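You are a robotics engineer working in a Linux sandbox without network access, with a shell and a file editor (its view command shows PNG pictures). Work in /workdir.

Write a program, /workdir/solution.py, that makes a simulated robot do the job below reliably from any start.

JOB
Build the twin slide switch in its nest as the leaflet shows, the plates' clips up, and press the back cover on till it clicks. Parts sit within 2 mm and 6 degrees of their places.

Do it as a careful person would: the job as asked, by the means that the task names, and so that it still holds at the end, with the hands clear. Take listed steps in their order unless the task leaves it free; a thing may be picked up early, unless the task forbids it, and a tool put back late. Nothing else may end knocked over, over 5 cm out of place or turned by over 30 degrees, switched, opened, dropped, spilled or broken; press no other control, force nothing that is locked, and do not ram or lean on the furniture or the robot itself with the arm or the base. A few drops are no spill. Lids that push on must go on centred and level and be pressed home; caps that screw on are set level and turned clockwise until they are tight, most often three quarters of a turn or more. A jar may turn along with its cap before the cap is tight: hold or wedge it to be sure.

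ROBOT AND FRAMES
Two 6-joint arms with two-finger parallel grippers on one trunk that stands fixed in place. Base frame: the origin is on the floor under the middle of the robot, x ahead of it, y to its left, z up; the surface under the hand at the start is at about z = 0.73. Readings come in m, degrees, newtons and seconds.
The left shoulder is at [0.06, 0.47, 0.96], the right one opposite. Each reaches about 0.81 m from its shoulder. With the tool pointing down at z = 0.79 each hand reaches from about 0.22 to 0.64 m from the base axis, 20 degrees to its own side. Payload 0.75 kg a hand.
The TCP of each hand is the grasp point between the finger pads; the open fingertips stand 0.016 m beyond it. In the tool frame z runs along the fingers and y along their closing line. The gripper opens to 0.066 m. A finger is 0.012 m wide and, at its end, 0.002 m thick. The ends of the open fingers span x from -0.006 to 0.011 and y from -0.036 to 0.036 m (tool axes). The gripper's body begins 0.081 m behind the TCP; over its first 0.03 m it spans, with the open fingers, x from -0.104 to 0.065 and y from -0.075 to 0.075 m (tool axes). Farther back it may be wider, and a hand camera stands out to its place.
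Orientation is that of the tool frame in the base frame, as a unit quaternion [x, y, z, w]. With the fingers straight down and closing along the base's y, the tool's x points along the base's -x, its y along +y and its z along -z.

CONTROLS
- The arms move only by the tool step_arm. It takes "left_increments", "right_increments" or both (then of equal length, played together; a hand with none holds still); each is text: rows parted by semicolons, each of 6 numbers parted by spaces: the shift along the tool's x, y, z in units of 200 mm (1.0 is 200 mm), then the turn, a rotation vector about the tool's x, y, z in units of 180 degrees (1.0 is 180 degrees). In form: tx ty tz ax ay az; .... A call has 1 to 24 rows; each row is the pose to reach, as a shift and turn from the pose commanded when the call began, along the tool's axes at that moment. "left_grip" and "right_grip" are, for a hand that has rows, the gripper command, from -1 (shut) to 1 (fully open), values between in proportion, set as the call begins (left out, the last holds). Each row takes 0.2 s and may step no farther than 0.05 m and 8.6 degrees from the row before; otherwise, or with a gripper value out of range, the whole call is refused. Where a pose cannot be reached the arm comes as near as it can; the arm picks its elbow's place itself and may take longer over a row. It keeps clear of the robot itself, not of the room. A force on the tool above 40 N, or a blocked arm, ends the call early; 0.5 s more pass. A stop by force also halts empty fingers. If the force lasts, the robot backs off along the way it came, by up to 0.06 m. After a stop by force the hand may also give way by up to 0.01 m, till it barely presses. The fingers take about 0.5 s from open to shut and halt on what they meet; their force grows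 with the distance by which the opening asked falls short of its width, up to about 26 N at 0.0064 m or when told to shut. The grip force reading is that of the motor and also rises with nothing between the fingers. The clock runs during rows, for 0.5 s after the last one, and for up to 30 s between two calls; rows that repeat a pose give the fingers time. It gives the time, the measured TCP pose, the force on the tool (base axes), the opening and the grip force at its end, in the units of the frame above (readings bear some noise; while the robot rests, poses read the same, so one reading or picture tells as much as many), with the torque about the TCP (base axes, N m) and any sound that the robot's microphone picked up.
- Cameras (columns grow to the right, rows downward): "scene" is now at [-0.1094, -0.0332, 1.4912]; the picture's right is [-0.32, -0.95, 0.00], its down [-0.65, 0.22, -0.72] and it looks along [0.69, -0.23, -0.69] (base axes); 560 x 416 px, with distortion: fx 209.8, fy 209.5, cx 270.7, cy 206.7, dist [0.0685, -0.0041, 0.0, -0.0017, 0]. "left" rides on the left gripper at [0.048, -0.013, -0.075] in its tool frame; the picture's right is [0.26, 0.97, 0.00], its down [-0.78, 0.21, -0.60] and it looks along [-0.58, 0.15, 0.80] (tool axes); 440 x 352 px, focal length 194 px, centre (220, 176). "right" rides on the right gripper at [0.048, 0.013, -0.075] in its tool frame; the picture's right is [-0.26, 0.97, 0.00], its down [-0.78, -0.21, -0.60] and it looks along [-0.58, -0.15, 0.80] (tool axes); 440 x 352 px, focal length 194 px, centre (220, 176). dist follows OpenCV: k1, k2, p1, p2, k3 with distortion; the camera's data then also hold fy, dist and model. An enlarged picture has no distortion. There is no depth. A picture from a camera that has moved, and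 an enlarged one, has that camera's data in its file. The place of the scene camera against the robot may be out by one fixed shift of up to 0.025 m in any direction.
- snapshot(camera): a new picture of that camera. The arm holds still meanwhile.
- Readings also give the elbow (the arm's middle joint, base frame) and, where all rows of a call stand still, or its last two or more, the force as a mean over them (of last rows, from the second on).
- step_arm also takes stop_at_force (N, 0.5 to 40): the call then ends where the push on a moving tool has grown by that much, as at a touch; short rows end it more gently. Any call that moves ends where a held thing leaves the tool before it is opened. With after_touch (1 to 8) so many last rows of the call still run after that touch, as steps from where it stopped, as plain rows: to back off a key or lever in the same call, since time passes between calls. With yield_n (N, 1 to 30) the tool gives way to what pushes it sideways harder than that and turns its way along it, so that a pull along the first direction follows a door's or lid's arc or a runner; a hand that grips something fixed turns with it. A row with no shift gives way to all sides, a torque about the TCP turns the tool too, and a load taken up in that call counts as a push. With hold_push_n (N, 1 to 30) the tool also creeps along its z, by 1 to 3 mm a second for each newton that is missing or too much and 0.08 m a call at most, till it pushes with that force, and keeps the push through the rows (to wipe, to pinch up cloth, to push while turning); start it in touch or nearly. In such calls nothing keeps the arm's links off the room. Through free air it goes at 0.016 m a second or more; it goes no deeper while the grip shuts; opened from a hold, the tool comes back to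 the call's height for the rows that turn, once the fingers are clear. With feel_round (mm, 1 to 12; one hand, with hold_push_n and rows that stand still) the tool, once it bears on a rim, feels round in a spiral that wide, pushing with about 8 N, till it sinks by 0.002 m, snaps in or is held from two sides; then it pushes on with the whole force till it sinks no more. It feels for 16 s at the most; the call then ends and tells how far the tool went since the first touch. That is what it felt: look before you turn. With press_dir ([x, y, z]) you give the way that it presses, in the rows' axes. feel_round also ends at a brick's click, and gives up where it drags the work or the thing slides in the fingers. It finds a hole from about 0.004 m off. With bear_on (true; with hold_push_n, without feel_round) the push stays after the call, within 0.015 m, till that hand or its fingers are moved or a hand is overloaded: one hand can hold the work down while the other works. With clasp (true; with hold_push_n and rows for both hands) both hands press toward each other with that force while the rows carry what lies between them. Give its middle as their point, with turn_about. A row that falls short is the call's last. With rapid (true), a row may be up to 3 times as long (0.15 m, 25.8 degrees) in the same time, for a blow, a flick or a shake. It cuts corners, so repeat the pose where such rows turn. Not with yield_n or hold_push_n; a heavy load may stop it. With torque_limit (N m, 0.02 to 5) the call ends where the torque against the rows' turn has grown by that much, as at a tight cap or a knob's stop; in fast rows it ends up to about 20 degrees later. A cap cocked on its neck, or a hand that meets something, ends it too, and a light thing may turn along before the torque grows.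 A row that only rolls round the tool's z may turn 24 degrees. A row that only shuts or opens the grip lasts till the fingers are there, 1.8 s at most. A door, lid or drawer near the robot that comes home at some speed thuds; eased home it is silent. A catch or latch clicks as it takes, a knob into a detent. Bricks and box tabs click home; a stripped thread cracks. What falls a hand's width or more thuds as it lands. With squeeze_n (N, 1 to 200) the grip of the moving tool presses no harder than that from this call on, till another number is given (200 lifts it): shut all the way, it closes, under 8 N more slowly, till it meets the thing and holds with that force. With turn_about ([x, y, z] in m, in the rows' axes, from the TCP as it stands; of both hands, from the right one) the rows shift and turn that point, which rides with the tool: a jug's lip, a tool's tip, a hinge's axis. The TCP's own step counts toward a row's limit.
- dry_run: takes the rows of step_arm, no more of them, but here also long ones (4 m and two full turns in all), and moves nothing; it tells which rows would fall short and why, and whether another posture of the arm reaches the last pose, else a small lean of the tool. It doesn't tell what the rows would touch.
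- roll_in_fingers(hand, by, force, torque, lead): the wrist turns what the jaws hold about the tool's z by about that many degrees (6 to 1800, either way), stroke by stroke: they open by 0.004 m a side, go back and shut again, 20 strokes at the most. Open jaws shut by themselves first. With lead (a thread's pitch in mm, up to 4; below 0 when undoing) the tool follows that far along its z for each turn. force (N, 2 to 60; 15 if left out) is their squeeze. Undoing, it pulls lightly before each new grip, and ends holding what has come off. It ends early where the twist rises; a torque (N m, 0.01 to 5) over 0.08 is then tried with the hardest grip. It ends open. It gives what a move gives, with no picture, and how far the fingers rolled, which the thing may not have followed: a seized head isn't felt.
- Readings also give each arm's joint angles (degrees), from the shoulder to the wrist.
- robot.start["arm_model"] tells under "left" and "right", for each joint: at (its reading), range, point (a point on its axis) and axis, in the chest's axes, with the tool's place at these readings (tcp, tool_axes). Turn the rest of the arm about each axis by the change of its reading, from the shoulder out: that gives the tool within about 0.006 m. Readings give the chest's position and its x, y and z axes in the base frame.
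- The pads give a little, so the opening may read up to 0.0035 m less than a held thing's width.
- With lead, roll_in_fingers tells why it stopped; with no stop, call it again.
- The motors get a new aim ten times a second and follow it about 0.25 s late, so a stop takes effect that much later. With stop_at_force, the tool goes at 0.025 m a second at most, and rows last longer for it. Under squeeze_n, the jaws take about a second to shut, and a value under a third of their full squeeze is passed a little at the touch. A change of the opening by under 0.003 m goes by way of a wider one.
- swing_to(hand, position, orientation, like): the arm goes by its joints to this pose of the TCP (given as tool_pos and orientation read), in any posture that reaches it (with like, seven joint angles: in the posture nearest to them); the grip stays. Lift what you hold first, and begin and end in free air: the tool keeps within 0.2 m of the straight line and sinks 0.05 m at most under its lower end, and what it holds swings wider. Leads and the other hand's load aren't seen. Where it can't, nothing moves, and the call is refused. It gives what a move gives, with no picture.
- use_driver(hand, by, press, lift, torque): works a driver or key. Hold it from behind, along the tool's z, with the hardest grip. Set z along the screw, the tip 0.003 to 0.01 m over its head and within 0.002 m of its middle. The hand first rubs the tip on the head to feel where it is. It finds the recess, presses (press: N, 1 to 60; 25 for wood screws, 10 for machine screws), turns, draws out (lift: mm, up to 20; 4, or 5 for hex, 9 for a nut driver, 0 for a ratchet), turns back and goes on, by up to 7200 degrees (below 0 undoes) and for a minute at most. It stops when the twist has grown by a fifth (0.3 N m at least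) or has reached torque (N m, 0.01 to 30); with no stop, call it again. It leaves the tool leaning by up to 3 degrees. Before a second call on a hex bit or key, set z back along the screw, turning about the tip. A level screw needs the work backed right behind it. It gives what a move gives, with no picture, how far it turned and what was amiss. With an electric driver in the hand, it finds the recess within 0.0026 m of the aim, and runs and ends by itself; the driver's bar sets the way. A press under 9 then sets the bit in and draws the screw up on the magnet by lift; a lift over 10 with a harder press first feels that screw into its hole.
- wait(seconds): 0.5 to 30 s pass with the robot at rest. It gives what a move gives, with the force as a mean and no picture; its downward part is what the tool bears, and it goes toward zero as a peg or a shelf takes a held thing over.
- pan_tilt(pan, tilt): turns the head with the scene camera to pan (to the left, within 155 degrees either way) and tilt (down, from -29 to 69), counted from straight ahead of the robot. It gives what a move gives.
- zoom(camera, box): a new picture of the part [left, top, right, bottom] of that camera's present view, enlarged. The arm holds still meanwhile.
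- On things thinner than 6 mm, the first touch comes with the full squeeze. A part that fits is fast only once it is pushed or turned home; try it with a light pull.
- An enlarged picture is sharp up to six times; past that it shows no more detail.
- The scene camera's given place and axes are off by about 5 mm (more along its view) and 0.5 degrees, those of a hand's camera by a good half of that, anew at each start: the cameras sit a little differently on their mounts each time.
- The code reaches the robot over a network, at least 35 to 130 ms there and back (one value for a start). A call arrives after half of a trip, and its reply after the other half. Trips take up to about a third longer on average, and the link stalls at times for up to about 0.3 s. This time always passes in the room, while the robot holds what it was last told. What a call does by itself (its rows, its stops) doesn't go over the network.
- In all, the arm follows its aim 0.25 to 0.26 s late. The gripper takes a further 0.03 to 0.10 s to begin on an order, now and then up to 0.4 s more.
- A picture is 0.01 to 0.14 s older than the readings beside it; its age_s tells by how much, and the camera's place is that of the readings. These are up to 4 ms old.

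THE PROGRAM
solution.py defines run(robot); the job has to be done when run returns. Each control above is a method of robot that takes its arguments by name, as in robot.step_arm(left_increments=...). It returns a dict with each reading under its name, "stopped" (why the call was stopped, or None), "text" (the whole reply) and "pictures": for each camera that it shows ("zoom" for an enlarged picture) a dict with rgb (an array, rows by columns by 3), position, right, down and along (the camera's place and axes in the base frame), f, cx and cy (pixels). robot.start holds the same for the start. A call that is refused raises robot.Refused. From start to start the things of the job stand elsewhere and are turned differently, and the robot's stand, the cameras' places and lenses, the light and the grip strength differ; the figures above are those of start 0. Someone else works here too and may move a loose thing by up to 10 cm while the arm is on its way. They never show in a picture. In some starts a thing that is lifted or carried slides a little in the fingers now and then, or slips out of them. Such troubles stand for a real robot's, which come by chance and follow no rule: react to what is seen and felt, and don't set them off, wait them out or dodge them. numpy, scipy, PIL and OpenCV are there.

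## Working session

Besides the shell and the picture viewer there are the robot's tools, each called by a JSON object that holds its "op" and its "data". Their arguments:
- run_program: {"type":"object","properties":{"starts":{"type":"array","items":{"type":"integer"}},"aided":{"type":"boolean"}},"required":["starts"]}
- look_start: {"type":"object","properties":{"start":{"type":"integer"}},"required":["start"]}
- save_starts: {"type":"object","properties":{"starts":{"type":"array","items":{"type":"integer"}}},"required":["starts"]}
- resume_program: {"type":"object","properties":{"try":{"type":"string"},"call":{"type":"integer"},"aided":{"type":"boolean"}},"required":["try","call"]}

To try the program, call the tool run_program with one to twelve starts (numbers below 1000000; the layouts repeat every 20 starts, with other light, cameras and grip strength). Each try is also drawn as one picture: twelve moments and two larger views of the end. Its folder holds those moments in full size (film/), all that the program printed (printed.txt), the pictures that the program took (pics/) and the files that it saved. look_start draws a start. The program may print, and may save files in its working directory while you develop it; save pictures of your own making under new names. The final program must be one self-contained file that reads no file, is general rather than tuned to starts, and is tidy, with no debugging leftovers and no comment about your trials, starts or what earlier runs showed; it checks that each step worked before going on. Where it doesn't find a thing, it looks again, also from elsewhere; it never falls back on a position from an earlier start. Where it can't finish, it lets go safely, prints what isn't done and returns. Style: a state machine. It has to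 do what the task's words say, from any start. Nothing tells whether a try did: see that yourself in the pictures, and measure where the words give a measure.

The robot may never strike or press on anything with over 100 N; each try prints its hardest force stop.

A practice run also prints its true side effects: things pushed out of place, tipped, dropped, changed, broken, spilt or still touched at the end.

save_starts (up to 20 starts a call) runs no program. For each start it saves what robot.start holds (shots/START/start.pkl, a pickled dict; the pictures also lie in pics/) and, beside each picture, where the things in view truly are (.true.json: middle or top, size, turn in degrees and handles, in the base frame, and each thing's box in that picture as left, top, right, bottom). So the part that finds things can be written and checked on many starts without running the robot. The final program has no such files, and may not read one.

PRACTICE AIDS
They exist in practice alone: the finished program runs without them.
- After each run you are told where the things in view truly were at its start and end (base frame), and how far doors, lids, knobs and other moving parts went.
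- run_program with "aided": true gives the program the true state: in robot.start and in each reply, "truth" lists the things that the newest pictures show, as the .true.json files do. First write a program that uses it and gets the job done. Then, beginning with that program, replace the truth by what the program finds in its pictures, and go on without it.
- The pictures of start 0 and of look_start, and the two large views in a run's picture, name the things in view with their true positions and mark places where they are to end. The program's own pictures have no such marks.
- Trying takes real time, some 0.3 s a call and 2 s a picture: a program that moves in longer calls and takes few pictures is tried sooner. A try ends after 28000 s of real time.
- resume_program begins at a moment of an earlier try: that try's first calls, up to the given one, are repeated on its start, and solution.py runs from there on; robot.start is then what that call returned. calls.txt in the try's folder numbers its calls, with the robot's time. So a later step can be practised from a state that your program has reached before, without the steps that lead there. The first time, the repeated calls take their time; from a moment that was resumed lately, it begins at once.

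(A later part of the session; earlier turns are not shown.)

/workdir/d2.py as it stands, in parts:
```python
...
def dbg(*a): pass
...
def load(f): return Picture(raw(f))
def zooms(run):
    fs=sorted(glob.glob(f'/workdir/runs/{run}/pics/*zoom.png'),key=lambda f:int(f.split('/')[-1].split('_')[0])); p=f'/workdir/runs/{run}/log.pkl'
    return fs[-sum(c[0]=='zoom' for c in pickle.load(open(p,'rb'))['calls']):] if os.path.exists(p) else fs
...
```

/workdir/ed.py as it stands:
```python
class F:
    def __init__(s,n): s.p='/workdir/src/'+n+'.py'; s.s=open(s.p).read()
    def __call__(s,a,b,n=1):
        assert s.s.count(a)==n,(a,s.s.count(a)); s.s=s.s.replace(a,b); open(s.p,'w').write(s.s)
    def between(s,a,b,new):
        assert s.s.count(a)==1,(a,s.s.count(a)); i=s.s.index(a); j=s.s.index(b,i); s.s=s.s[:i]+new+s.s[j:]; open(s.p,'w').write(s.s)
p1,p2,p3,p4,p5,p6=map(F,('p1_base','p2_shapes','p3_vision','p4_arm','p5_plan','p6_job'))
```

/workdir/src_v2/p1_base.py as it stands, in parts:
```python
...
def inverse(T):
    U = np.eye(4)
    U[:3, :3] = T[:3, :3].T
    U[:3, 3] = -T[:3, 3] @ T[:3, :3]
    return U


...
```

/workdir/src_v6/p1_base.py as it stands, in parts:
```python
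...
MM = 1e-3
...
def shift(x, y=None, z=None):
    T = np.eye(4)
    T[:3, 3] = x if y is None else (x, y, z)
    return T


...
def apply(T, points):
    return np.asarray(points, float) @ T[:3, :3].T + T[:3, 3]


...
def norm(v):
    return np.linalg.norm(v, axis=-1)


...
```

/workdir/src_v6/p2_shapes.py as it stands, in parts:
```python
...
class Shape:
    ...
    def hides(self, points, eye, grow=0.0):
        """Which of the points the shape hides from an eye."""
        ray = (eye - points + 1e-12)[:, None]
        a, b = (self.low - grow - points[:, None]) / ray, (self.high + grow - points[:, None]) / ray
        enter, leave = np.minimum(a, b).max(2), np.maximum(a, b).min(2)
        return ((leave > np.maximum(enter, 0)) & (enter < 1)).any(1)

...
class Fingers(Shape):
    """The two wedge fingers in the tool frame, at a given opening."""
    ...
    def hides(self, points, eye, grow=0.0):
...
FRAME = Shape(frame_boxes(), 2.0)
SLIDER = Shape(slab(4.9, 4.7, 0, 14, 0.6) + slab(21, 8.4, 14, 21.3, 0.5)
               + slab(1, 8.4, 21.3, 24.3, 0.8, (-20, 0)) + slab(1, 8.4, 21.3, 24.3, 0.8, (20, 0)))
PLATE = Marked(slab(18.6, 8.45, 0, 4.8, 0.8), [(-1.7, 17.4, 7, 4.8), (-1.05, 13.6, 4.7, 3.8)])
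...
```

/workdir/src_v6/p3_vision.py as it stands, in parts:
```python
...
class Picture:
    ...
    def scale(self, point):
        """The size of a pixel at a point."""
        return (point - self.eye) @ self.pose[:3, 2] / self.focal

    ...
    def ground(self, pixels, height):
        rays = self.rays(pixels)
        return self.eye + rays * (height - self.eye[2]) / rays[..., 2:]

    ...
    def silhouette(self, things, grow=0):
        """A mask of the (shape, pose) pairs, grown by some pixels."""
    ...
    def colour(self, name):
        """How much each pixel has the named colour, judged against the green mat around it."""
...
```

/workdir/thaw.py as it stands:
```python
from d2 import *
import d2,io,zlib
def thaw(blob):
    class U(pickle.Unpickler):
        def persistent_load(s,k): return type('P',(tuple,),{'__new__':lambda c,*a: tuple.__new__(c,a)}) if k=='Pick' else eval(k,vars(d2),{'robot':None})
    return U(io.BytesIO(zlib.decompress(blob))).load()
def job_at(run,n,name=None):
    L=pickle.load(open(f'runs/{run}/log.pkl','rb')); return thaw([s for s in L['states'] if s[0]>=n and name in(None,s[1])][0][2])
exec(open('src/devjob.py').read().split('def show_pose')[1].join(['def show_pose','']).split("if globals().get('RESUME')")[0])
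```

View /tmp/m.png

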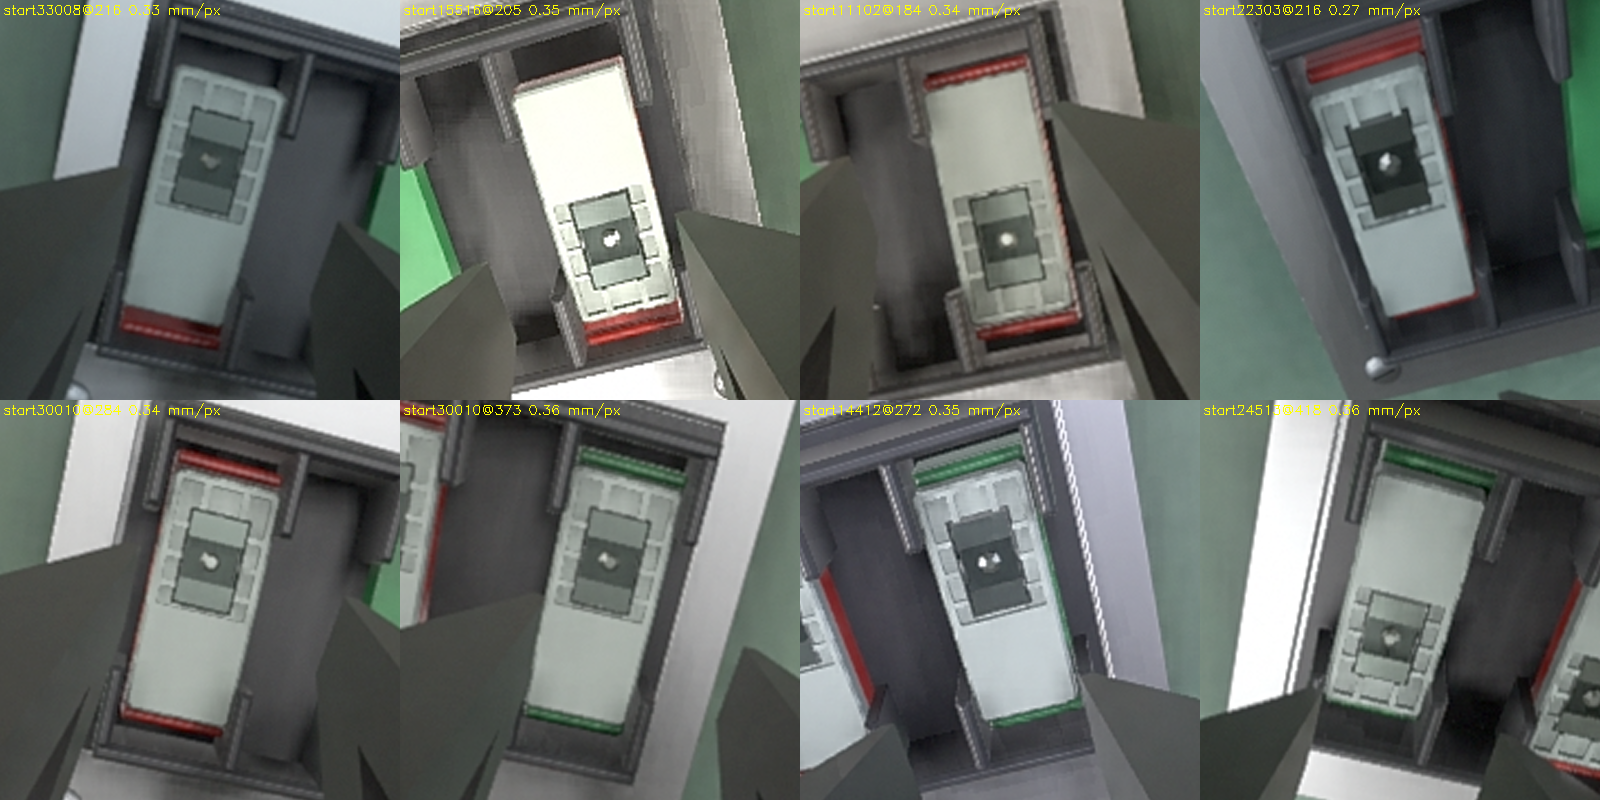

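```bash
cd /workdir && cat > a_.py <<'E'
from ed import *
p3('''def match_templates(''','''def best_cover(picture, shape, colour, poses, height, others):
    """Of some poses, the one in which a mostly hidden shape best covers the pixels of its colour.
    Whatever else rises over the given height may hide it."""
    v, u = np.nonzero(picture.silhouette([(shape, pose) for pose in poses]))
    points, votes = picture.ground(np.c_[u, v], height), picture.colour(colour)[v, u] - 0.4
    for other, other_pose in others:
        back = inverse(other_pose)
        votes[other.hides(apply(back, points), apply(back, picture.eye), 0.3 * MM)] = 0
    scores = [votes @ picture.silhouette([(shape, pose)])[v, u] for pose in poses]
    dbg('    cover', np.round((np.array(scores) - max(scores))[::3] * picture.scale(poses[0][:3, 3]) ** 2 / MM ** 2)) if os.environ.get('CV') else None  #DBG
    return poses[np.argmax(scores)]


def match_templates(''')
E
python3 a_.py; sed -i "s/ if os.environ.get('CV') else None  #DBG/  #DBG/" src/p3_vision.py; cat > t_lip.py <<'E'
import d2
from thaw import *
notes=[]; d2.dbg=lambda *a: notes.append(' '.join(map(str,a)))
for run in sys.argv[1:]:
    L=pickle.load(open(f'runs/{run}/log.pkl','rb')); Zs=dict(zip([n for n,c in enumerate(L['calls']) if c[0]=='zoom'],zooms(run))); o=run[:3]+run[9:]
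    for tag in [n for n,t in L['notes'] if 'SEATED switch' in t]:
        pic=load(Zs[tag]); r=[r for r in L['fits'] if r['tag']==tag and r['shape']=='PLATE'][-1]; pic.pose=r['cam']
        oth=[(Fingers(n[1]) if isinstance(n,tuple) else vars(d2)[n],T) for n,T in r['others']]
        k=min((k for k,(s,T) in enumerate(oth) if s is SLIDER),key=lambda k:norm(oth[k][1][:2,3]-r['pose'][:2,3])); S=oth.pop(k)[1]
        fr=[T for s,T in oth if s is FRAME][0]; far=apply(inverse(fr),S[:3,3])[1]>0; S=fr@shift(0,(18 if far else -18)*MM,(5.6-15.8)*MM)
        poses=[S@shift(a*MM*X) for a in np.arange(-3.6,3.7,.2)]; notes.clear()
        b=best_cover(pic,SLIDER,'red' if far else 'green',poses,S[2,3]+22*MM,oth+[(PLATE,r['pose'])])
        tr=[x for c in L['calls'][tag-3:tag+1] for x in c[2].get('truth',[]) if x['centre'][2]>.745 and abs(x['centre'][0]-(.508 if far else .472))<.004 and abs(x['centre'][1]-fr[1,3])<.03]
        s=[x['centre'][1] for x in tr if 'slider' in x['name']]; p=[x['centre'][1] for x in tr if 'plate' in x['name']]
        d=(b[1,3]-r['pose'][1,3])/MM; t=(s[-1]-p[-1])/MM if s and p else np.nan
        o+=' | %.1f (%.0f)'%(d,t)+(notes[0][9:] if abs(d)>.9 else '')
    print(o)
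E
export OMP_NUM_THREADS=1 OPENBLAS_NUM_THREADS=1; python3 t_lip.py $(ls runs | grep '^03[0123]\|^029') | awk 'NF>1'
```

```text
02921 | -0.5 (0) | 2.3 (0) [-12.  -3.  -1.  -7. -11. -18. -20. -20. -20. -20. -20. -20. -20.]
02922 | -0.6 (-1) | 0.1 (1)
02925 | 0.0 (0) | -0.2 (1) | 0.3 (1)
02929 | 0.4 (0) | 1.0 (0) [-28. -23. -16.  -8.   0.  -2.  -7. -19. -27. -29. -29. -29. -29.]
02932 | -2.8 (-4) [-90. -90. -87. -81. -73. -61. -47. -34. -21.  -8.  -1.   0.  -1.] | -1.2 (1) [-17. -17. -17. -18. -17. -17. -13.  -5.  -2.   0.  -7. -14. -21.] | -1.1 (1) [ -4.  -5.  -4.  -4.  -5.  -2.  -2.  -0.  -2. -12. -20. -28. -34.]
02936 | -0.6 (0) | 2.5 (0) [-11.  -1.  -1.  -8. -11.  -8. -12. -17. -17. -17. -17. -17. -17.]
02937 | -0.7 (-1) | -0.3 (0) | -0.2 (0)
02939 | -0.7 (0) | -1.1 (0) [-18. -19. -19. -19. -18. -14.  -4.  -2.  -1. -12. -20. -28. -31.]
0301040 | -0.3 (0) | -0.7 (0)
0302041 | -0.0 (1) | -0.4 (-1) | -0.4 (0) | -1.3 (0) [-21. -21. -18. -12.  -6.  -1.  -2. -13. -27. -35. -35. -35. -35.] | -0.8 (0)
0303046 | -0.1 (0) | -0.0 (0) | 0.2 (1) | 0.0 (0) | -0.4 (0) | -2.2 (0) [-39. -39. -39. -39. -39. -39. -38. -36. -27. -19. -13.  -6.   0.] | 0.1 (0)
0304053 | 0.2 (1) | -2.1 (1) [ -5.  -5.  -6.  -6.  -6.  -6.  -3.  -4.  -7.  -2.  -3. -11. -20.]
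0306064 | 0.3 (0) | -2.1 (0) [-21. -21. -21. -21. -21. -20. -16.  -8.  -6.  -2.  -3.  -9. -15.]
0307055 | -0.4 (-1)
0308078 | -0.1 (1) | -1.7 (1) [-28. -27. -27. -28. -28. -28. -27. -27. -19. -12.  -6.  -1.  -6.] | 0.9 (1)
03111102 | -0.2 (0) | -0.0 (1)
03112207 | -0.4 (0) | -1.1 (0) [-28. -29. -29. -28. -25. -15.  -5.  -2.  -2. -13. -22. -30. -30.]
03113311 | -1.1 (0) [-14. -13. -14. -14. -13. -13. -12.  -5.  -0.  -0.  -6. -16. -25.] | -2.3 (-1) [-18. -18. -18. -18. -18. -17. -16. -11.  -9.  -5.   0.  -6. -11.]
03114412 | 0.8 (0) | 1.7 (0) [-26. -25. -15.  -7.   0.  -3.  -5.  -8. -13. -16. -16. -16. -16.]
03115516 | -2.9 (-2) [-74. -73. -74. -70. -64. -58. -44. -33. -21.  -8.  -2.  -3.   0.] | 1.4 (0) [-33. -23. -15.  -5.  -0.  -4.  -8. -15. -19. -19. -19. -19. -19.]
03116617 | -1.1 (0) [-49. -49. -49. -46. -32. -18.  -6.  -1.  -1.  -8. -16. -18. -18.] | 0.3 (0)
03117709 | -0.1 (0) | -2.3 (0) [-14. -14. -14. -14. -14. -14. -13. -10. -13.  -8.  -2.  -3. -11.]
03118805 | -1.0 (0) [-35. -35. -34. -23. -11.  -2.  -1.   0. -11. -19. -25. -26. -26.] | 0.2 (0)
03215516 | -0.4 (0) | 1.9 (-1) [-21. -11.  -2.  -2.  -7.  -5.  -8. -11. -11. -11. -11. -11. -11.]
03220100 | 0.1 (0) | 1.0 (0) [-27. -26. -23. -15.  -3.  -1.  -5. -15. -27. -37. -37. -36. -37.]
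03221201 | -0.5 (0)
03222303 | 2.3 (0) [-3.  0. -0. -1. -1. -3. -3. -3. -3. -3. -3. -3. -3.] | -3.4 (0) [-23. -16.  -7.  -7.  -8.  -5.  -1.  -1.  -0.  -1.  -0.  -0.  -1.]
03224513 | -0.1 (0) | -0.6 (0) | 0.0 (0)
03225618 | -0.3 (0) | -2.2 (1) [ -8.  -8.  -8.  -8.  -8.  -8.  -5.  -7.  -8.  -4.   0.  -8. -16.]
03226719 | -0.9 (0) | -2.3 (-1) [-11. -12. -12. -12. -12. -11.  -9.  -8.  -7.  -3.  -1.  -8. -16.]
03321201 | -0.9 (-1) [-67. -61. -53. -43. -30. -15.  -3.  -1.  -4.  -4.  -4.  -4.  -4.] | -0.6 (-1)
03323406 | -0.2 (0) | -0.3 (0) | 0.7 (0)
03330010 | -0.2 (0) | 0.2 (0)
03333008 | 3.3 (3) [ -0.   0.   0.  -9. -22. -35. -49. -63. -76. -88. -94. -96. -96.]
03334002 | -0.0 (0) | -0.9 (0) | -0.0 (-1)
```

```bash
cd /workdir && ls && wc -l src/* && cat build.sh
```

```text
__pycache__
a_.py
an1.py
an10.py
an11.py
an12.py
an13.py
an14.py
an15.py
an16.py
an17.py
an18.py
an19.py
an2.py
an20.py
an21.py
an22.py
an23.py
an24.py
an3.py
an4.py
an5.py
an6.py
an7.py
an8.py
an9.py
b_.py
big.py
body.py
brief.py
build.sh
c_.py
ch.py
cmp.py
cover_map.py
crop.py
d2.py
dev.py
dims.py
dr.py
drops.py
ed.py
ev.py
fake.py
fin.py
fit1.py
fit2.py
k2.py
kin.py
lib0.py
mont.py
multi.py
mv.py
notes.py
pics
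pl.py
runs
seats.py
shots
show.py
sl.py
slides.py
solution.py
src
src_v1
src_v2
src_v3
src_v4
src_v5
src_v6
start0
t1.py
t_lip.py
t_loc.py
t_nudge.py
t_route.py
t_rv.py
t_sc.py
t_sq.py
t_survey.py
t_sv.py
thaw.py
tl.py
tr.py
tt.py
vis.py
   57 src/devhook.py
   33 src/devjob.py
   84 src/p1_base.py
  142 src/p2_shapes.py
  285 src/p3_vision.py
  274 src/p4_arm.py
  393 src/p5_plan.py
  508 src/p6_job.py
 1776 total
#!/bin/bash
# ./build.sh final | dev [EXTRA] | test FILE | resume RUN CALL [EXTRA [STATE]]
cd /workdir
case $1 in
 final) cat src/p[1-9]*.py | grep -v '#DBG$' > solution.py;;
 dev) cat src/p[1-9]*.py $2 src/devhook.py src/devjob.py > solution.py;;
 test) cat src/p[1-9]*.py $2 src/devhook.py src/devjob.py > solution.py;;
 resume) python3 - $2 $3 $5 > /tmp/resume.py <<'P'
import pickle,sys,base64,json
from PIL import Image
L=pickle.load(open(f'runs/{sys.argv[1]}/log.pkl','rb'))
n,name,blob=[s for s in L['states'] if s[0]==int(sys.argv[2])][0]
V=L.get('views')
print('\nRESUME =',repr((sys.argv[3] if len(sys.argv)>3 else name,base64.b64encode(blob).decode(),V)))
print('resuming',name,file=sys.stderr)
P
  cat src/p[1-9]*.py $4 /tmp/resume.py src/devhook.py src/devjob.py > solution.py;;
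esac
python3 -m py_compile solution.py && wc solution.py
```

```bash
cd /workdir && cat src/p6*
```

```text
# ---------------------------------------------------------------- the job

class Job:
    """The state machine. Each state is a method that returns the next state, or None at the end."""
    HOVER = 55 * MM
    PATIENCE = 60
    GOOD = 0.45
    # Where the tries at a seat aim, relative to its middle (mm).
    AIMS = ((0, 0), (0, 0), (0, 0.9), (0, -0.9), (1, 0), (-1, 0))

    def __init__(self, robot):
        self.robot, self.bench = robot, Bench(robot)
        self.arms = [Arm(robot, side) for side in ('left', 'right')]
        self.steps, self.effort, self.looks, self.tries, self.faults = list(STEPS), 0, 0, 0, 0
        self.arm = self.part = self.route = self.pick = self.grasp = self.goal = None
        self.oriented, self.slider_offset = False, 0.0

    def run(self, state):
        while state:
            self.effort += 1
            if self.effort > self.PATIENCE + 10 * (self.grasp is not None):
                state = self.give_up
            enter(self, state)  #DBG
            try:
                state = state()
            except (Trouble, self.robot.Refused) as trouble:
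                print(trouble)
                dbg('TROUBLE', trouble)  #DBG
                state = None if state in (self.give_up, self.finish) else self.recover

    # states: getting to know the bench

    def prepare(self):
        for arm in self.arms:
            arm.relax()
            if not arm.calibrate():
                self.park(arm)
                arm.calibrate()
        return self.survey

    def survey(self):
        """Maps the bench with the arms out of the way."""
        self.use(None)
        self.bench.survey(self.wanted)
        dbg('  found', *['%s%s' % (t.kind.name[:3], np.round(t.centre / MM).astype(int)) for t in self.bench.things])  #DBG
        return self.orient if self.bench.fixtures and not self.oriented else self.scout

    def orient(self):
        """Lets each hand look at two fixtures, so that its arm learns its biases, and at what lies on them."""
        self.oriented = True
        bench, space, views = self.bench, Space(self.bench), pointing(np.array([-15, 0, 85]) * MM)
        for arm in self.arms:
            costs = np.array([space.cost(arm, shift(thing.centre) @ views, Arm.OPEN) for thing in bench.fixtures])
            costs[1:] += 3
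            for k in [k for k in np.argsort(costs.min(1))[:2] if np.isfinite(costs[k].min())]:
                self.use(arm)
                arm.glide(space.path(arm, shift(bench.fixtures[k].centre) @ views[costs[k].argmin()]))
                picture = arm.look(self.surroundings(bench.fixtures[k]))
                if self.sight(picture, bench.fixtures[k]):
                    bench.review(self.wanted, picture, arm.fingers())
        return self.scout

    def scout(self):
        """Searches the bench with the hands' cameras, patch by patch, while something is missing from the map.
        If what is needed next doesn't turn up, everything is looked at again with less strict eyes."""
        bench, views = self.bench, pointing(np.array([-60, 0, 130]) * MM)
        middle = bench.nest.centre if bench.fixtures else (0.5, 0, BENCH)
        for patch in sorted(bench.PATCHES, key=lambda patch: norm(np.subtract(patch, middle))):
            if bench.complete(self.wanted):
                break
            space, poses = Space(bench), shift(patch) @ views
            costs = np.array([space.cost(arm, poses, Arm.OPEN) + (arm is not self.arm) for arm in self.arms])
            side, k = np.unravel_index(costs.argmin(), costs.shape)
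            if np.isfinite(costs[side, k]):
                arm = self.use(self.arms[side])
                arm.glide(space.path(arm, poses[k]), **arm.grip(Arm.OPEN))
                self.look_around(patch)
        if bench.fixtures and any(thing.kind is self.steps[0].kind for thing in bench.loose):
            return self.choose if self.oriented else self.orient
        print(f'the {self.steps[0].kind.name if bench.fixtures else "nest"} is nowhere to be seen')
        bench.standard -= 0.1
        return self.survey if bench.standard > 0.3 else self.give_up

    # states: taking a part

    def choose(self):
        """Decides on the next part: one that lies astray in the nest, else the one that the leaflet asks for."""
        bench, step = self.bench, self.steps[0]
        parts = bench.strays or [thing for thing in bench.loose if thing.kind is step.kind]
        if not parts:
            return self.survey
        self.slider_offset = apply(inverse(self.base), bench.seated[-2].centre)[0] if step.kind is A_PLATE else 0.0
        routes = [Route(bench, self.arms, part, self.seats(step.release) if part.kind is step.kind else []) for part in parts]
        picks = [min(route.best_pick(part.pose), route.best_pick(above(part.pose, 20 * MM), doubt=50), key=attrgetter('cost'))
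                 for route, part in zip(routes, parts)]
        self.pick, self.route, self.part = min(zip(picks, routes, parts), key=lambda option: option[0].cost)
        dbg('  part', self.part.kind.name, 'pick', show_pick(self.pick))  #DBG
        if np.isinf(self.pick.cost):
            self.forget_part()
            raise Trouble(f'no hand can get at the {self.part.kind.name}')
        self.looks = 0
        return self.approach

    def approach(self):
        """Takes a hand over the part and finds the part with that hand's camera."""
        arm = self.use(self.pick.arm)
        arm.glide(Space(self.bench).path(arm, above(self.pick.pose, self.HOVER)), **arm.grip(Arm.OPEN))
        if not self.locate():
            self.forget_part()
            arm.rise(40 * MM)
            self.look_around(self.part.centre)
            return self.choose if self.bench.complete(self.wanted) else self.survey
        self.looks += 1
        self.pick = self.route.best_pick(self.part.pose, arm, self.looks ** 2)
        dbg('  pick', show_pick(self.pick))  #DBG
        if np.isinf(self.pick.cost):
            return self.choose
        return self.grip if self.pick.arm is arm and angle(self.pick.pose, arm.pose) < 25 * DEG else self.approach

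    def grip(self):
        """Comes close, measures the part once more and shuts the fingers on it."""
        arm, part, pick, kind = self.arm, self.part, self.pick, self.part.kind
        planned, spread = inverse(part.pose) @ pick.pose, (3, 3, 0.8, 0.6, 0.6, 3)
        arm.line(above(pick.pose, 20 * MM), **arm.grip(pick.opening))
        picture = arm.look(cube(part.centre, 0.7 * kind.shape.radius + 6 * MM))
        found = search(picture, kind.shape, kind.colour, [part.pose], 6 * MM, spread, self.around(part))
        found = measure(picture, kind.shape, kind.colour, [found.pose], spread, self.around(part))
        dbg('  low look q %.2f' % found.quality, difference(found.pose, part.pose) / UNITS)  #DBG
        if found.quality < self.GOOD:
            arm.rise(self.HOVER - 20 * MM)
            return self.approach
        part.pose = found.pose
        arm.lower_to(part.pose @ planned)
        arm.relax()
        if arm.pose[2, 3] > (part.pose @ planned)[2, 3] + 3.5 * MM:
            dbg('  HIGH', difference(arm.pose, part.pose @ planned) / UNITS)  #DBG
            arm.rise(self.HOVER)
            return self.approach
        # The jaws will centre the part and turn it square to them; most of any other miss stays.
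        nominal, pinch = inverse(pick.grasp), shift(apply(pick.grasp, Fingers.TIP))
        part.pose = turn(pick.twist * DEG * Z, part.centre) @ part.pose
        miss = difference(inverse(arm.pose) @ part.pose @ pinch, nominal @ pinch) * (1, 0, 1, 0.7, 1, 0.2)
        self.grasp = inverse(shift(miss[:3]) @ turn(miss[3:], Fingers.TIP) @ nominal)
        arm.jaws(0)
        dbg('  gap', arm.gap / MM, 'of', pick.width / MM)  #DBG
        if not self.holds():
            raise Trouble(f'the fingers missed the {kind.name}')
        return self.lift

    def lift(self):
        arm, part = self.arm, self.part
        self.bench.loose.remove(part)
        self.tries = 0
        if part.kind is self.steps[0].kind is A_PLATE and self.sits(part.pose, 5):
            return self.centre
        arm.rise(self.HOVER)
        self.measure_grasp(arm.look(apply(self.held, part.kind.shape.corners * 1.3)), 1.0)
        return self.carry

    def carry(self):
        """Takes the part to over its seat, or to a free spot if it can't be seated as it is held."""
        arm, bench = self.arm, self.bench
        may_seat = self.pick.final and self.tries < len(self.AIMS) and self.effort < self.PATIENCE
        self.goal, to_seat = self.route.destination(arm, self.grasp, self.pick.width, may_seat)
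        top = max(apply(thing.pose, thing.kind.shape.corners)[..., 2].max() for thing in [bench.nest] + bench.seated)
        arm.glide(Space(bench).path(arm, above(self.goal @ self.grasp, top + 22 * MM - self.goal[2, 3] if to_seat else 30 * MM)))
        return self.align if to_seat else self.set_down

    def set_down(self):
        """Stands the part on the bench, to be taken again in another way."""
        arm, part = self.arm, self.part
        self.measure_grasp(arm.look(apply(self.held, part.kind.shape.corners * 1.3)), 0.7)
        arm.lower_to(above(self.goal @ self.grasp, 3 * MM))
        ground = part.kind.bottom(self.goal)
        arm.touch_down(part.kind.bottom(self.held) - ground)
        dbg('  FELT bench at %.1f' % ((part.kind.bottom(self.held) - ground) / MM))  #DBG
        part.pose = part.kind.grounded(part.kind.levelled(self.held), ground)
        arm.relax()
        self.let_go(12 * MM)
        self.bench.loose.append(part)
        return self.choose

    # states: seating a part

    def align(self):
        """Brings the part to just over its seat, with the nest and the part in one picture."""
        arm, step = self.arm, self.steps[0]
        self.tries += 1
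        self.sight_nest()
        if not self.route.destination(arm, self.grasp, self.pick.width, True)[1]:
            return self.carry
        arm.line(self.seat(step.entry + 22) @ self.grasp)
        arm.lower_to(self.seat(step.entry + 4) @ self.grasp, learn=0.6)
        self.sight_nest()
        return self.insert

    def insert(self):
        """Lowers the part, feels for the way in if it lands on a rim, and lets go only if it has gone deep enough."""
        arm, step = self.arm, self.steps[0]
        for each in self.arms:
            each.heard_click = False
        aside = shift(np.r_[self.AIMS[(self.tries - 1) % len(self.AIMS)], 0] * MM)
        arm.lower_to(self.seat(step.entry - 0.5) @ aside @ self.grasp)
        self.sink()
        for radius in (1.4, 2, 2.5, 3, 3.4):
            level = self.standing
            if not step.margin - 0.5 < level < step.entry - step.release + 3:
                break
            arm.circle(self.seat(step.release + level) @ aside @ self.grasp, radius * MM)
            dbg('  FELT round', difference(inverse(self.seat(step.release)) @ self.held, np.eye(4)) / UNITS)  #DBG
            if self.standing < level - 1.2:
                self.sink()
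        if self.standing > step.margin:
            arm.rise((step.entry - step.release - self.standing + 22) * MM)
            return self.align if self.tries < len(self.AIMS) else self.carry
        return self.centre if step.kind is A_PLATE else self.release

    def centre(self):
        """Sweeps a plate along its channel, so that it drops between the lips of its slider and takes that along.
        As this may shift the frame, the frame is measured anew before gentler strokes bring both to its middle."""
        arm, step, self.slider_offset, lead = self.arm, self.steps[0], 0.0, 0.0
        seat = self.seat(step.release + min(self.standing, 1))
        arm.sweep(seat @ self.grasp, seat[:3, 0], 0, 7.5 * MM, 1.5)
        dbg('  CENTRE wide %.1f at %.1f' % (apply(inverse(seat), self.held[:3, 3])[0] / MM, self.standing))  #DBG
        self.sight_nest()
        if self.standing > step.margin:
            return self.align
        seat = self.seat(step.release + self.standing)
        for attempt in range(8):
            off = apply(inverse(seat), self.held[:3, 3])[0]
            dbg('  CENTRE off %.1f at %.1f' % (off / MM, self.standing))  #DBG
            if abs(off) < (0.3 + 0.04 * attempt) * MM:
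                break
            lead -= 0.5 * off
            arm.sweep(seat @ self.grasp, seat[:3, 0], lead, 3.2 * MM, 0.6)
        return self.release

    def release(self):
        self.part.pose = self.seat(self.steps[0].height)
        if self.part.kind is not A_PLATE:
            self.arm.relax()
        self.let_go(5 * MM)
        return self.inspect

    def inspect(self):
        """Checks by a picture that the part sits in its place. If not, it counts as loose again."""
        step, part, kind = self.steps[0], self.part, self.part.kind
        picture = self.sight_nest()
        poses = [self.seat(step.height) @ shift(along * MM * X) for along in (0, -2.2, 2.2)]
        found = measure(picture, kind.shape, kind.colour, poses, (2, 2, 0.5, 0.5, 0.5, 3), self.around(part), least=step.notice)
        dbg('  SEATED', kind.name, 'q %.2f' % found.quality, difference(inverse(self.seat(step.height)) @ found.pose, np.eye(4)) / UNITS)  #DBG
        part.pose = found.pose
        # A cover can only have come down that far around the frame.
        if kind is not THE_COVER and (found.quality < 0.4 or not self.sits(found.pose, step.play + 0.2 * self.faults)):
            print(f'the {kind.name} does not sit right yet')
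            self.faults += 1
            self.bench.loose.append(part)
            return self.choose
        if kind is THE_FRAME:
            part.pose = facing_away(part.pose)
        self.bench.seated.append(part)
        self.steps.pop(0)
        self.effort = self.tries = self.faults = 0
        return self.choose if self.steps else self.press

    def press(self):
        """Pushes on the middle of the cover with the shut fingers, ever harder, till it clicks."""
        bench, space, cover = self.bench, Space(self.bench), self.bench.seated[-1]
        self.tries += 1
        poses = shift(apply(cover.pose, 26 * MM * Z)) @ pointing(Fingers.TIP)
        costs = np.array([space.cost(arm, above(poses, 8 * MM), 0) + np.maximum(arm.joints(poses)[0][:, 1] / DEG - 56, 0)
                          + 3 * (1 + poses[:, 2, 2]) for arm in self.arms])
        side, k = np.unravel_index(costs.argmin(), costs.shape)
        arm, touch = self.use(self.arms[side]), inverse(cover.pose) @ poses[k]
        arm.glide(space.path(arm, above(poses[k], 35 * MM)))
        self.sight_nest()
        arm.line(above(cover.pose @ touch, 25 * MM), **arm.grip(0))
        arm.lower_to(above(cover.pose @ touch, 4 * MM))
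        arm.touch_down(14 * MM)
        q = arm.q
        for force in range(4, 25, 4):
            was_home = self.clicked
            arm.press(q, force)
            dbg('  PRESS', force, difference(arm.pose, arm.true(q)) / UNITS, _LOG['calls'][-1][2][arm.side + '_mean force'])  #DBG
            if was_home and force > 8:
                break
        arm.relax()
        arm.rise(45 * MM)
        return self.check_click

    def check_click(self):
        if self.clicked:
            return self.finish
        return self.press if self.tries < 3 else self.give_up

    def finish(self):
        self.use(None)
        print('The switch is built and its cover has clicked home.')

    # states: mishaps

    def recover(self):
        """Gets the hand clear after a step that didn't work, and goes on with the part if it is still held."""
        arm = self.arm
        for each in self.arms:
            each.relax()
        if self.grasp is not None and self.part not in self.bench.loose and self.holds():
            self.tries += 1
            arm.rise(20 * MM)
            return self.carry
        if self.grasp is not None and self.part not in self.bench.loose:
            # The part has slipped out, and is looked for where it should have fallen.
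            self.part.pose = self.part.kind.grounded(self.held, self.bench.ground(*self.held[:2, 3]))
            self.bench.loose.append(self.part)
        if self.grasp is not None:
            self.let_go(12 * MM)
            return self.choose
        if arm and arm.pose[2, 3] < BENCH + 0.1:
            arm.rise(45 * MM)
        return self.survey if self.steps else self.check_click

    def give_up(self):
        print('Not done:', ', '.join([f'seating the {step.kind.name}' for step in self.steps] + ['pressing the cover home']))
        if self.grasp is not None:
            with suppress(Trouble, self.robot.Refused):
                self.arm.rise(self.bench.ground(*self.held[:2, 3]) - self.part.kind.bottom(self.held))
            self.let_go(12 * MM)
        self.use(None)

    # the hands

    def use(self, arm):
        """Makes an arm the working one and parks the other."""
        for other in self.arms:
            if other is not arm:
                self.park(other)
        self.arm = arm
        return arm

    def park(self, arm):
        target = shift(0.22, np.sign(arm.shoulder[1]) * 0.55, 1.0) @ turn(np.pi * Y)
        if norm(arm.pose[:3, 3] - target[:3, 3]) > 0.08:
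            arm.glide(Space(self.bench).path(arm, target))

    def holds(self):
        return -4.5 * MM < self.arm.gap - self.pick.width < 2.5 * MM

    @property
    def held(self):
        return self.arm.pose @ inverse(self.grasp)

    @property
    def standing(self):
        """How much higher the held part is than where it may be let go (mm)."""
        return (self.held[2, 3] - self.seat(self.steps[0].release)[2, 3]) / MM

    @property
    def clicked(self):
        return any(arm.heard_click for arm in self.arms)

    def let_go(self, room):
        self.arm.jaws(self.pick.width + room)
        self.grasp = None
        self.arm.rise(45 * MM)

    def sink(self):
        self.arm.touch_down((self.standing - self.steps[0].stop) * MM)
        dbg('  FELT', difference(inverse(self.seat(self.steps[0].release)) @ self.held, np.eye(4)) / UNITS)  #DBG

    # the seats

    @property
    def wanted(self):
        return [step.kind for step in self.steps]

    @property
    def base(self):
        """The nest's pose; once the frame is in, the pose that the nest would have if the frame lay true in it."""
        seated = self.bench.seated
        return above(seated[0].pose, -STEPS[0].height * MM) if seated else self.bench.nest.pose

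    def seats(self, height):
        """The poses in which the step's part is right, at some height (mm). A plate follows its slider."""
        step = self.steps[0]
        seat = self.base @ shift(self.slider_offset, step.across * MM, height * MM)
        return [seat] if step.kind is A_PLATE else [seat, seat @ HALF_TURN]

    def seat(self, height):
        return min(self.seats(height), key=lambda pose: angle(pose, self.goal))

    def sits(self, pose, play):
        miss = difference(inverse(self.seat(self.steps[0].height)) @ pose, np.eye(4)) / UNITS
        return np.all(np.abs(miss) < (play, 1.8, 3, 6, 3.3, 4))

    # the hands' cameras

    def around(self, thing):
        """Whatever may hide a thing from the hand's camera."""
        held = [] if self.grasp is None else [(self.part.kind.shape, self.held)]
        return [self.arm.fingers()] + held + self.bench.bodies(thing)

    def spread(self, thing):
        """How far from its place on the map the hand's camera may see a thing (mm, degrees)."""
        return np.hypot(self.arm.spread(thing.centre), thing.slack)

    def leeway(self, thing):
        return min(2.5 * self.spread(thing)[:2].max() + 4, 40) * MM

    def surroundings(self, thing):
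        corners = apply(thing.pose, thing.kind.shape.corners.reshape(-1, 3))
        return np.concatenate([corners + 0.7 * self.leeway(thing) * way for way in (X, -X, Y, -Y)])

    def adopt(self, picture, thing, found, known):
        """Corrects the arm by a sighting of a large thing that lies level, and then the thing by the picture."""
        arm, kind, centre = self.arm, thing.kind, shift(thing.kind.shape.centre)
        if not arm.learn(found.pose @ centre, known @ centre, found.doubt + np.diag((thing.slack * UNITS) ** 2)):
            return False
        seen = arm.pose @ arm.camera @ inverse(picture.pose) @ found.pose
        picture.pose = arm.pose @ arm.camera
        self.bench.move(thing, fit(picture, kind.shape, kind.colour, seen, thing.slack, self.around(thing), 1.2, known).pose)
        return True

    def sight(self, picture, fixture):
        """Finds a fixture in the hand's picture, and makes the arm, the map and the picture agree on it."""
        kind, spread = fixture.kind, self.spread(fixture)
        known = kind.grounded(kind.levelled(fixture.pose), BENCH)
        poses = [above(known, rise * spread[2] * MM) @ turn(twist * spread[5] * DEG * Z) for rise in (0, -1, 1) for twist in (0, -1, 1)]
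        far = search(picture, kind.shape, kind.colour, poses, self.leeway(fixture), 2.5 * spread, self.around(fixture))
        near = search(picture, kind.shape, kind.colour, [known], 0, 1.5 * spread, self.around(fixture))
        found = near if near.quality + 0.15 / spread[:2].max() > far.quality else far
        dbg('  fixture', kind.name, 'q %.2f seen %.2f' % near[1:3], 'far %.2f' % far.quality, (far.pose - near.pose)[:3, 3] / MM, 'spread', spread)  #DBG
        if found.quality < 0.25 or not self.adopt(picture, fixture, found, known):
            self.arm.doubt *= 1.5
            return False
        fixture.slack = np.array([0.7, 0.7, 0.6, 0.3, 0.3, 0.4])
        return True

    def sight_nest(self):
        """Measures the nest, the frame in it and the part in the fingers, all in one picture."""
        arm, bench = self.arm, self.bench
        held = np.empty((0, 3)) if self.grasp is None else apply(self.held, self.part.kind.shape.corners.reshape(-1, 3) * 1.1)
        for _ in range(3):
            picture = arm.look(np.r_[self.surroundings(bench.nest), held])
            if self.grasp is not None:
                self.measure_grasp(picture, 0.25, 1.0)
            if self.sight(picture, bench.nest):
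                break
            arm.rise(12 * MM)
        else:
            raise Trouble('the hand camera cannot make out the nest')
        if bench.seated and self.steps:
            frame, middle = bench.seated[0], above(bench.nest.pose, STEPS[0].height * MM)
            found = fit(picture, FRAME, 'dark', middle, (0.6, 0.6, 0.05, 0.05, 0.05, 0.8), self.around(frame), 1.3)
            dbg('  frame q %.2f' % found.quality, difference(inverse(bench.nest.pose) @ found.pose, np.eye(4)) / UNITS)  #DBG
            correction = found.pose @ inverse(frame.pose)
            for thing in bench.seated if found.quality > 0.3 else ():
                thing.pose = correction @ thing.pose
        return picture

    def look_around(self, spot):
        self.bench.review(self.wanted, self.arm.look(cube(spot, 80 * MM)), self.arm.fingers())

    def forget_part(self):
        self.bench.letdowns.append((self.part.kind, self.part.centre))
        self.bench.loose.remove(self.part)

    def locate(self):
        """Finds the part in the hand's picture, however it lies."""
        arm, bench, part, kind = self.arm, self.bench, self.part, self.part.kind
        fixture = bench.support(part.centre, 8 * MM)
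        points = cube(part.centre, 0.7 * (self.leeway(part) + kind.shape.radius))
        picture = arm.look(np.r_[points, self.surroundings(fixture)] if fixture else points)
        if fixture:
            self.sight(picture, fixture)
        tight = np.hypot(arm.spread(part.centre), (20, 20, 0.7, 0.5, 0.5, 10))
        loose = np.hypot(tight, (0, 0, 2, 4, 4, 0))
        groups = [([part.pose], loose, 0.07)]
        for level in bench.levels(part.centre):
            poses = kind.lying(np.r_[part.centre[:2], level])
            groups += [([pose for pose in poses if lies_flat(pose)], tight, 0),
                       ([pose for pose in poses if not lies_flat(pose)], loose, 0.07)]
        options = []
        for poses, spread, handicap in (group for group in groups if group[0]):
            found = search(picture, kind.shape, kind.colour, poses, self.leeway(part), spread, self.around(part), 4)
            options.append((found.quality - handicap - min(bench.misfit(kind.shape, found.pose) / (15 * MM), 0.2), found))
        found = max(options, key=lambda option: option[0])[1]
        dbg('  located q %.2f' % found.quality, show_pose(found.pose, kind), 'options', ' '.join('%.2f/%.2f' % (s, f.quality) for s, f in options))  #DBG
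        if found.quality > self.GOOD:
            part.pose = found.pose
        return found.quality > self.GOOD

    def measure_grasp(self, picture, slack, least=0.65):
        """Measures where the part sits in the fingers, between whose pads it may have slid."""
        arm, kind = self.arm, self.part.kind
        if not self.holds():
            raise Trouble(f'the {kind.name} has slipped out of the fingers')
        spread = slack * np.array([1.5, 0.5, 1, 1.5, 2, 1.2])
        found = measure(picture, kind.shape, kind.colour, [self.held], spread, [arm.fingers()] + self.bench.bodies(),
                        arm.pose[:3, :3], (4, 0.7, 4, 2, 10, 2), least)
        dbg('  in hand q %.2f' % found.quality, 'moved', difference(inverse(arm.pose) @ found.pose @ shift(kind.shape.centre), inverse(self.grasp) @ shift(kind.shape.centre)) / UNITS, 'gap %.1f' % (arm.gap / MM))  #DBG
        self.grasp = inverse(found.pose) @ arm.pose


def run(robot):
    job = Job(robot)
    job.run(job.prepare)
```

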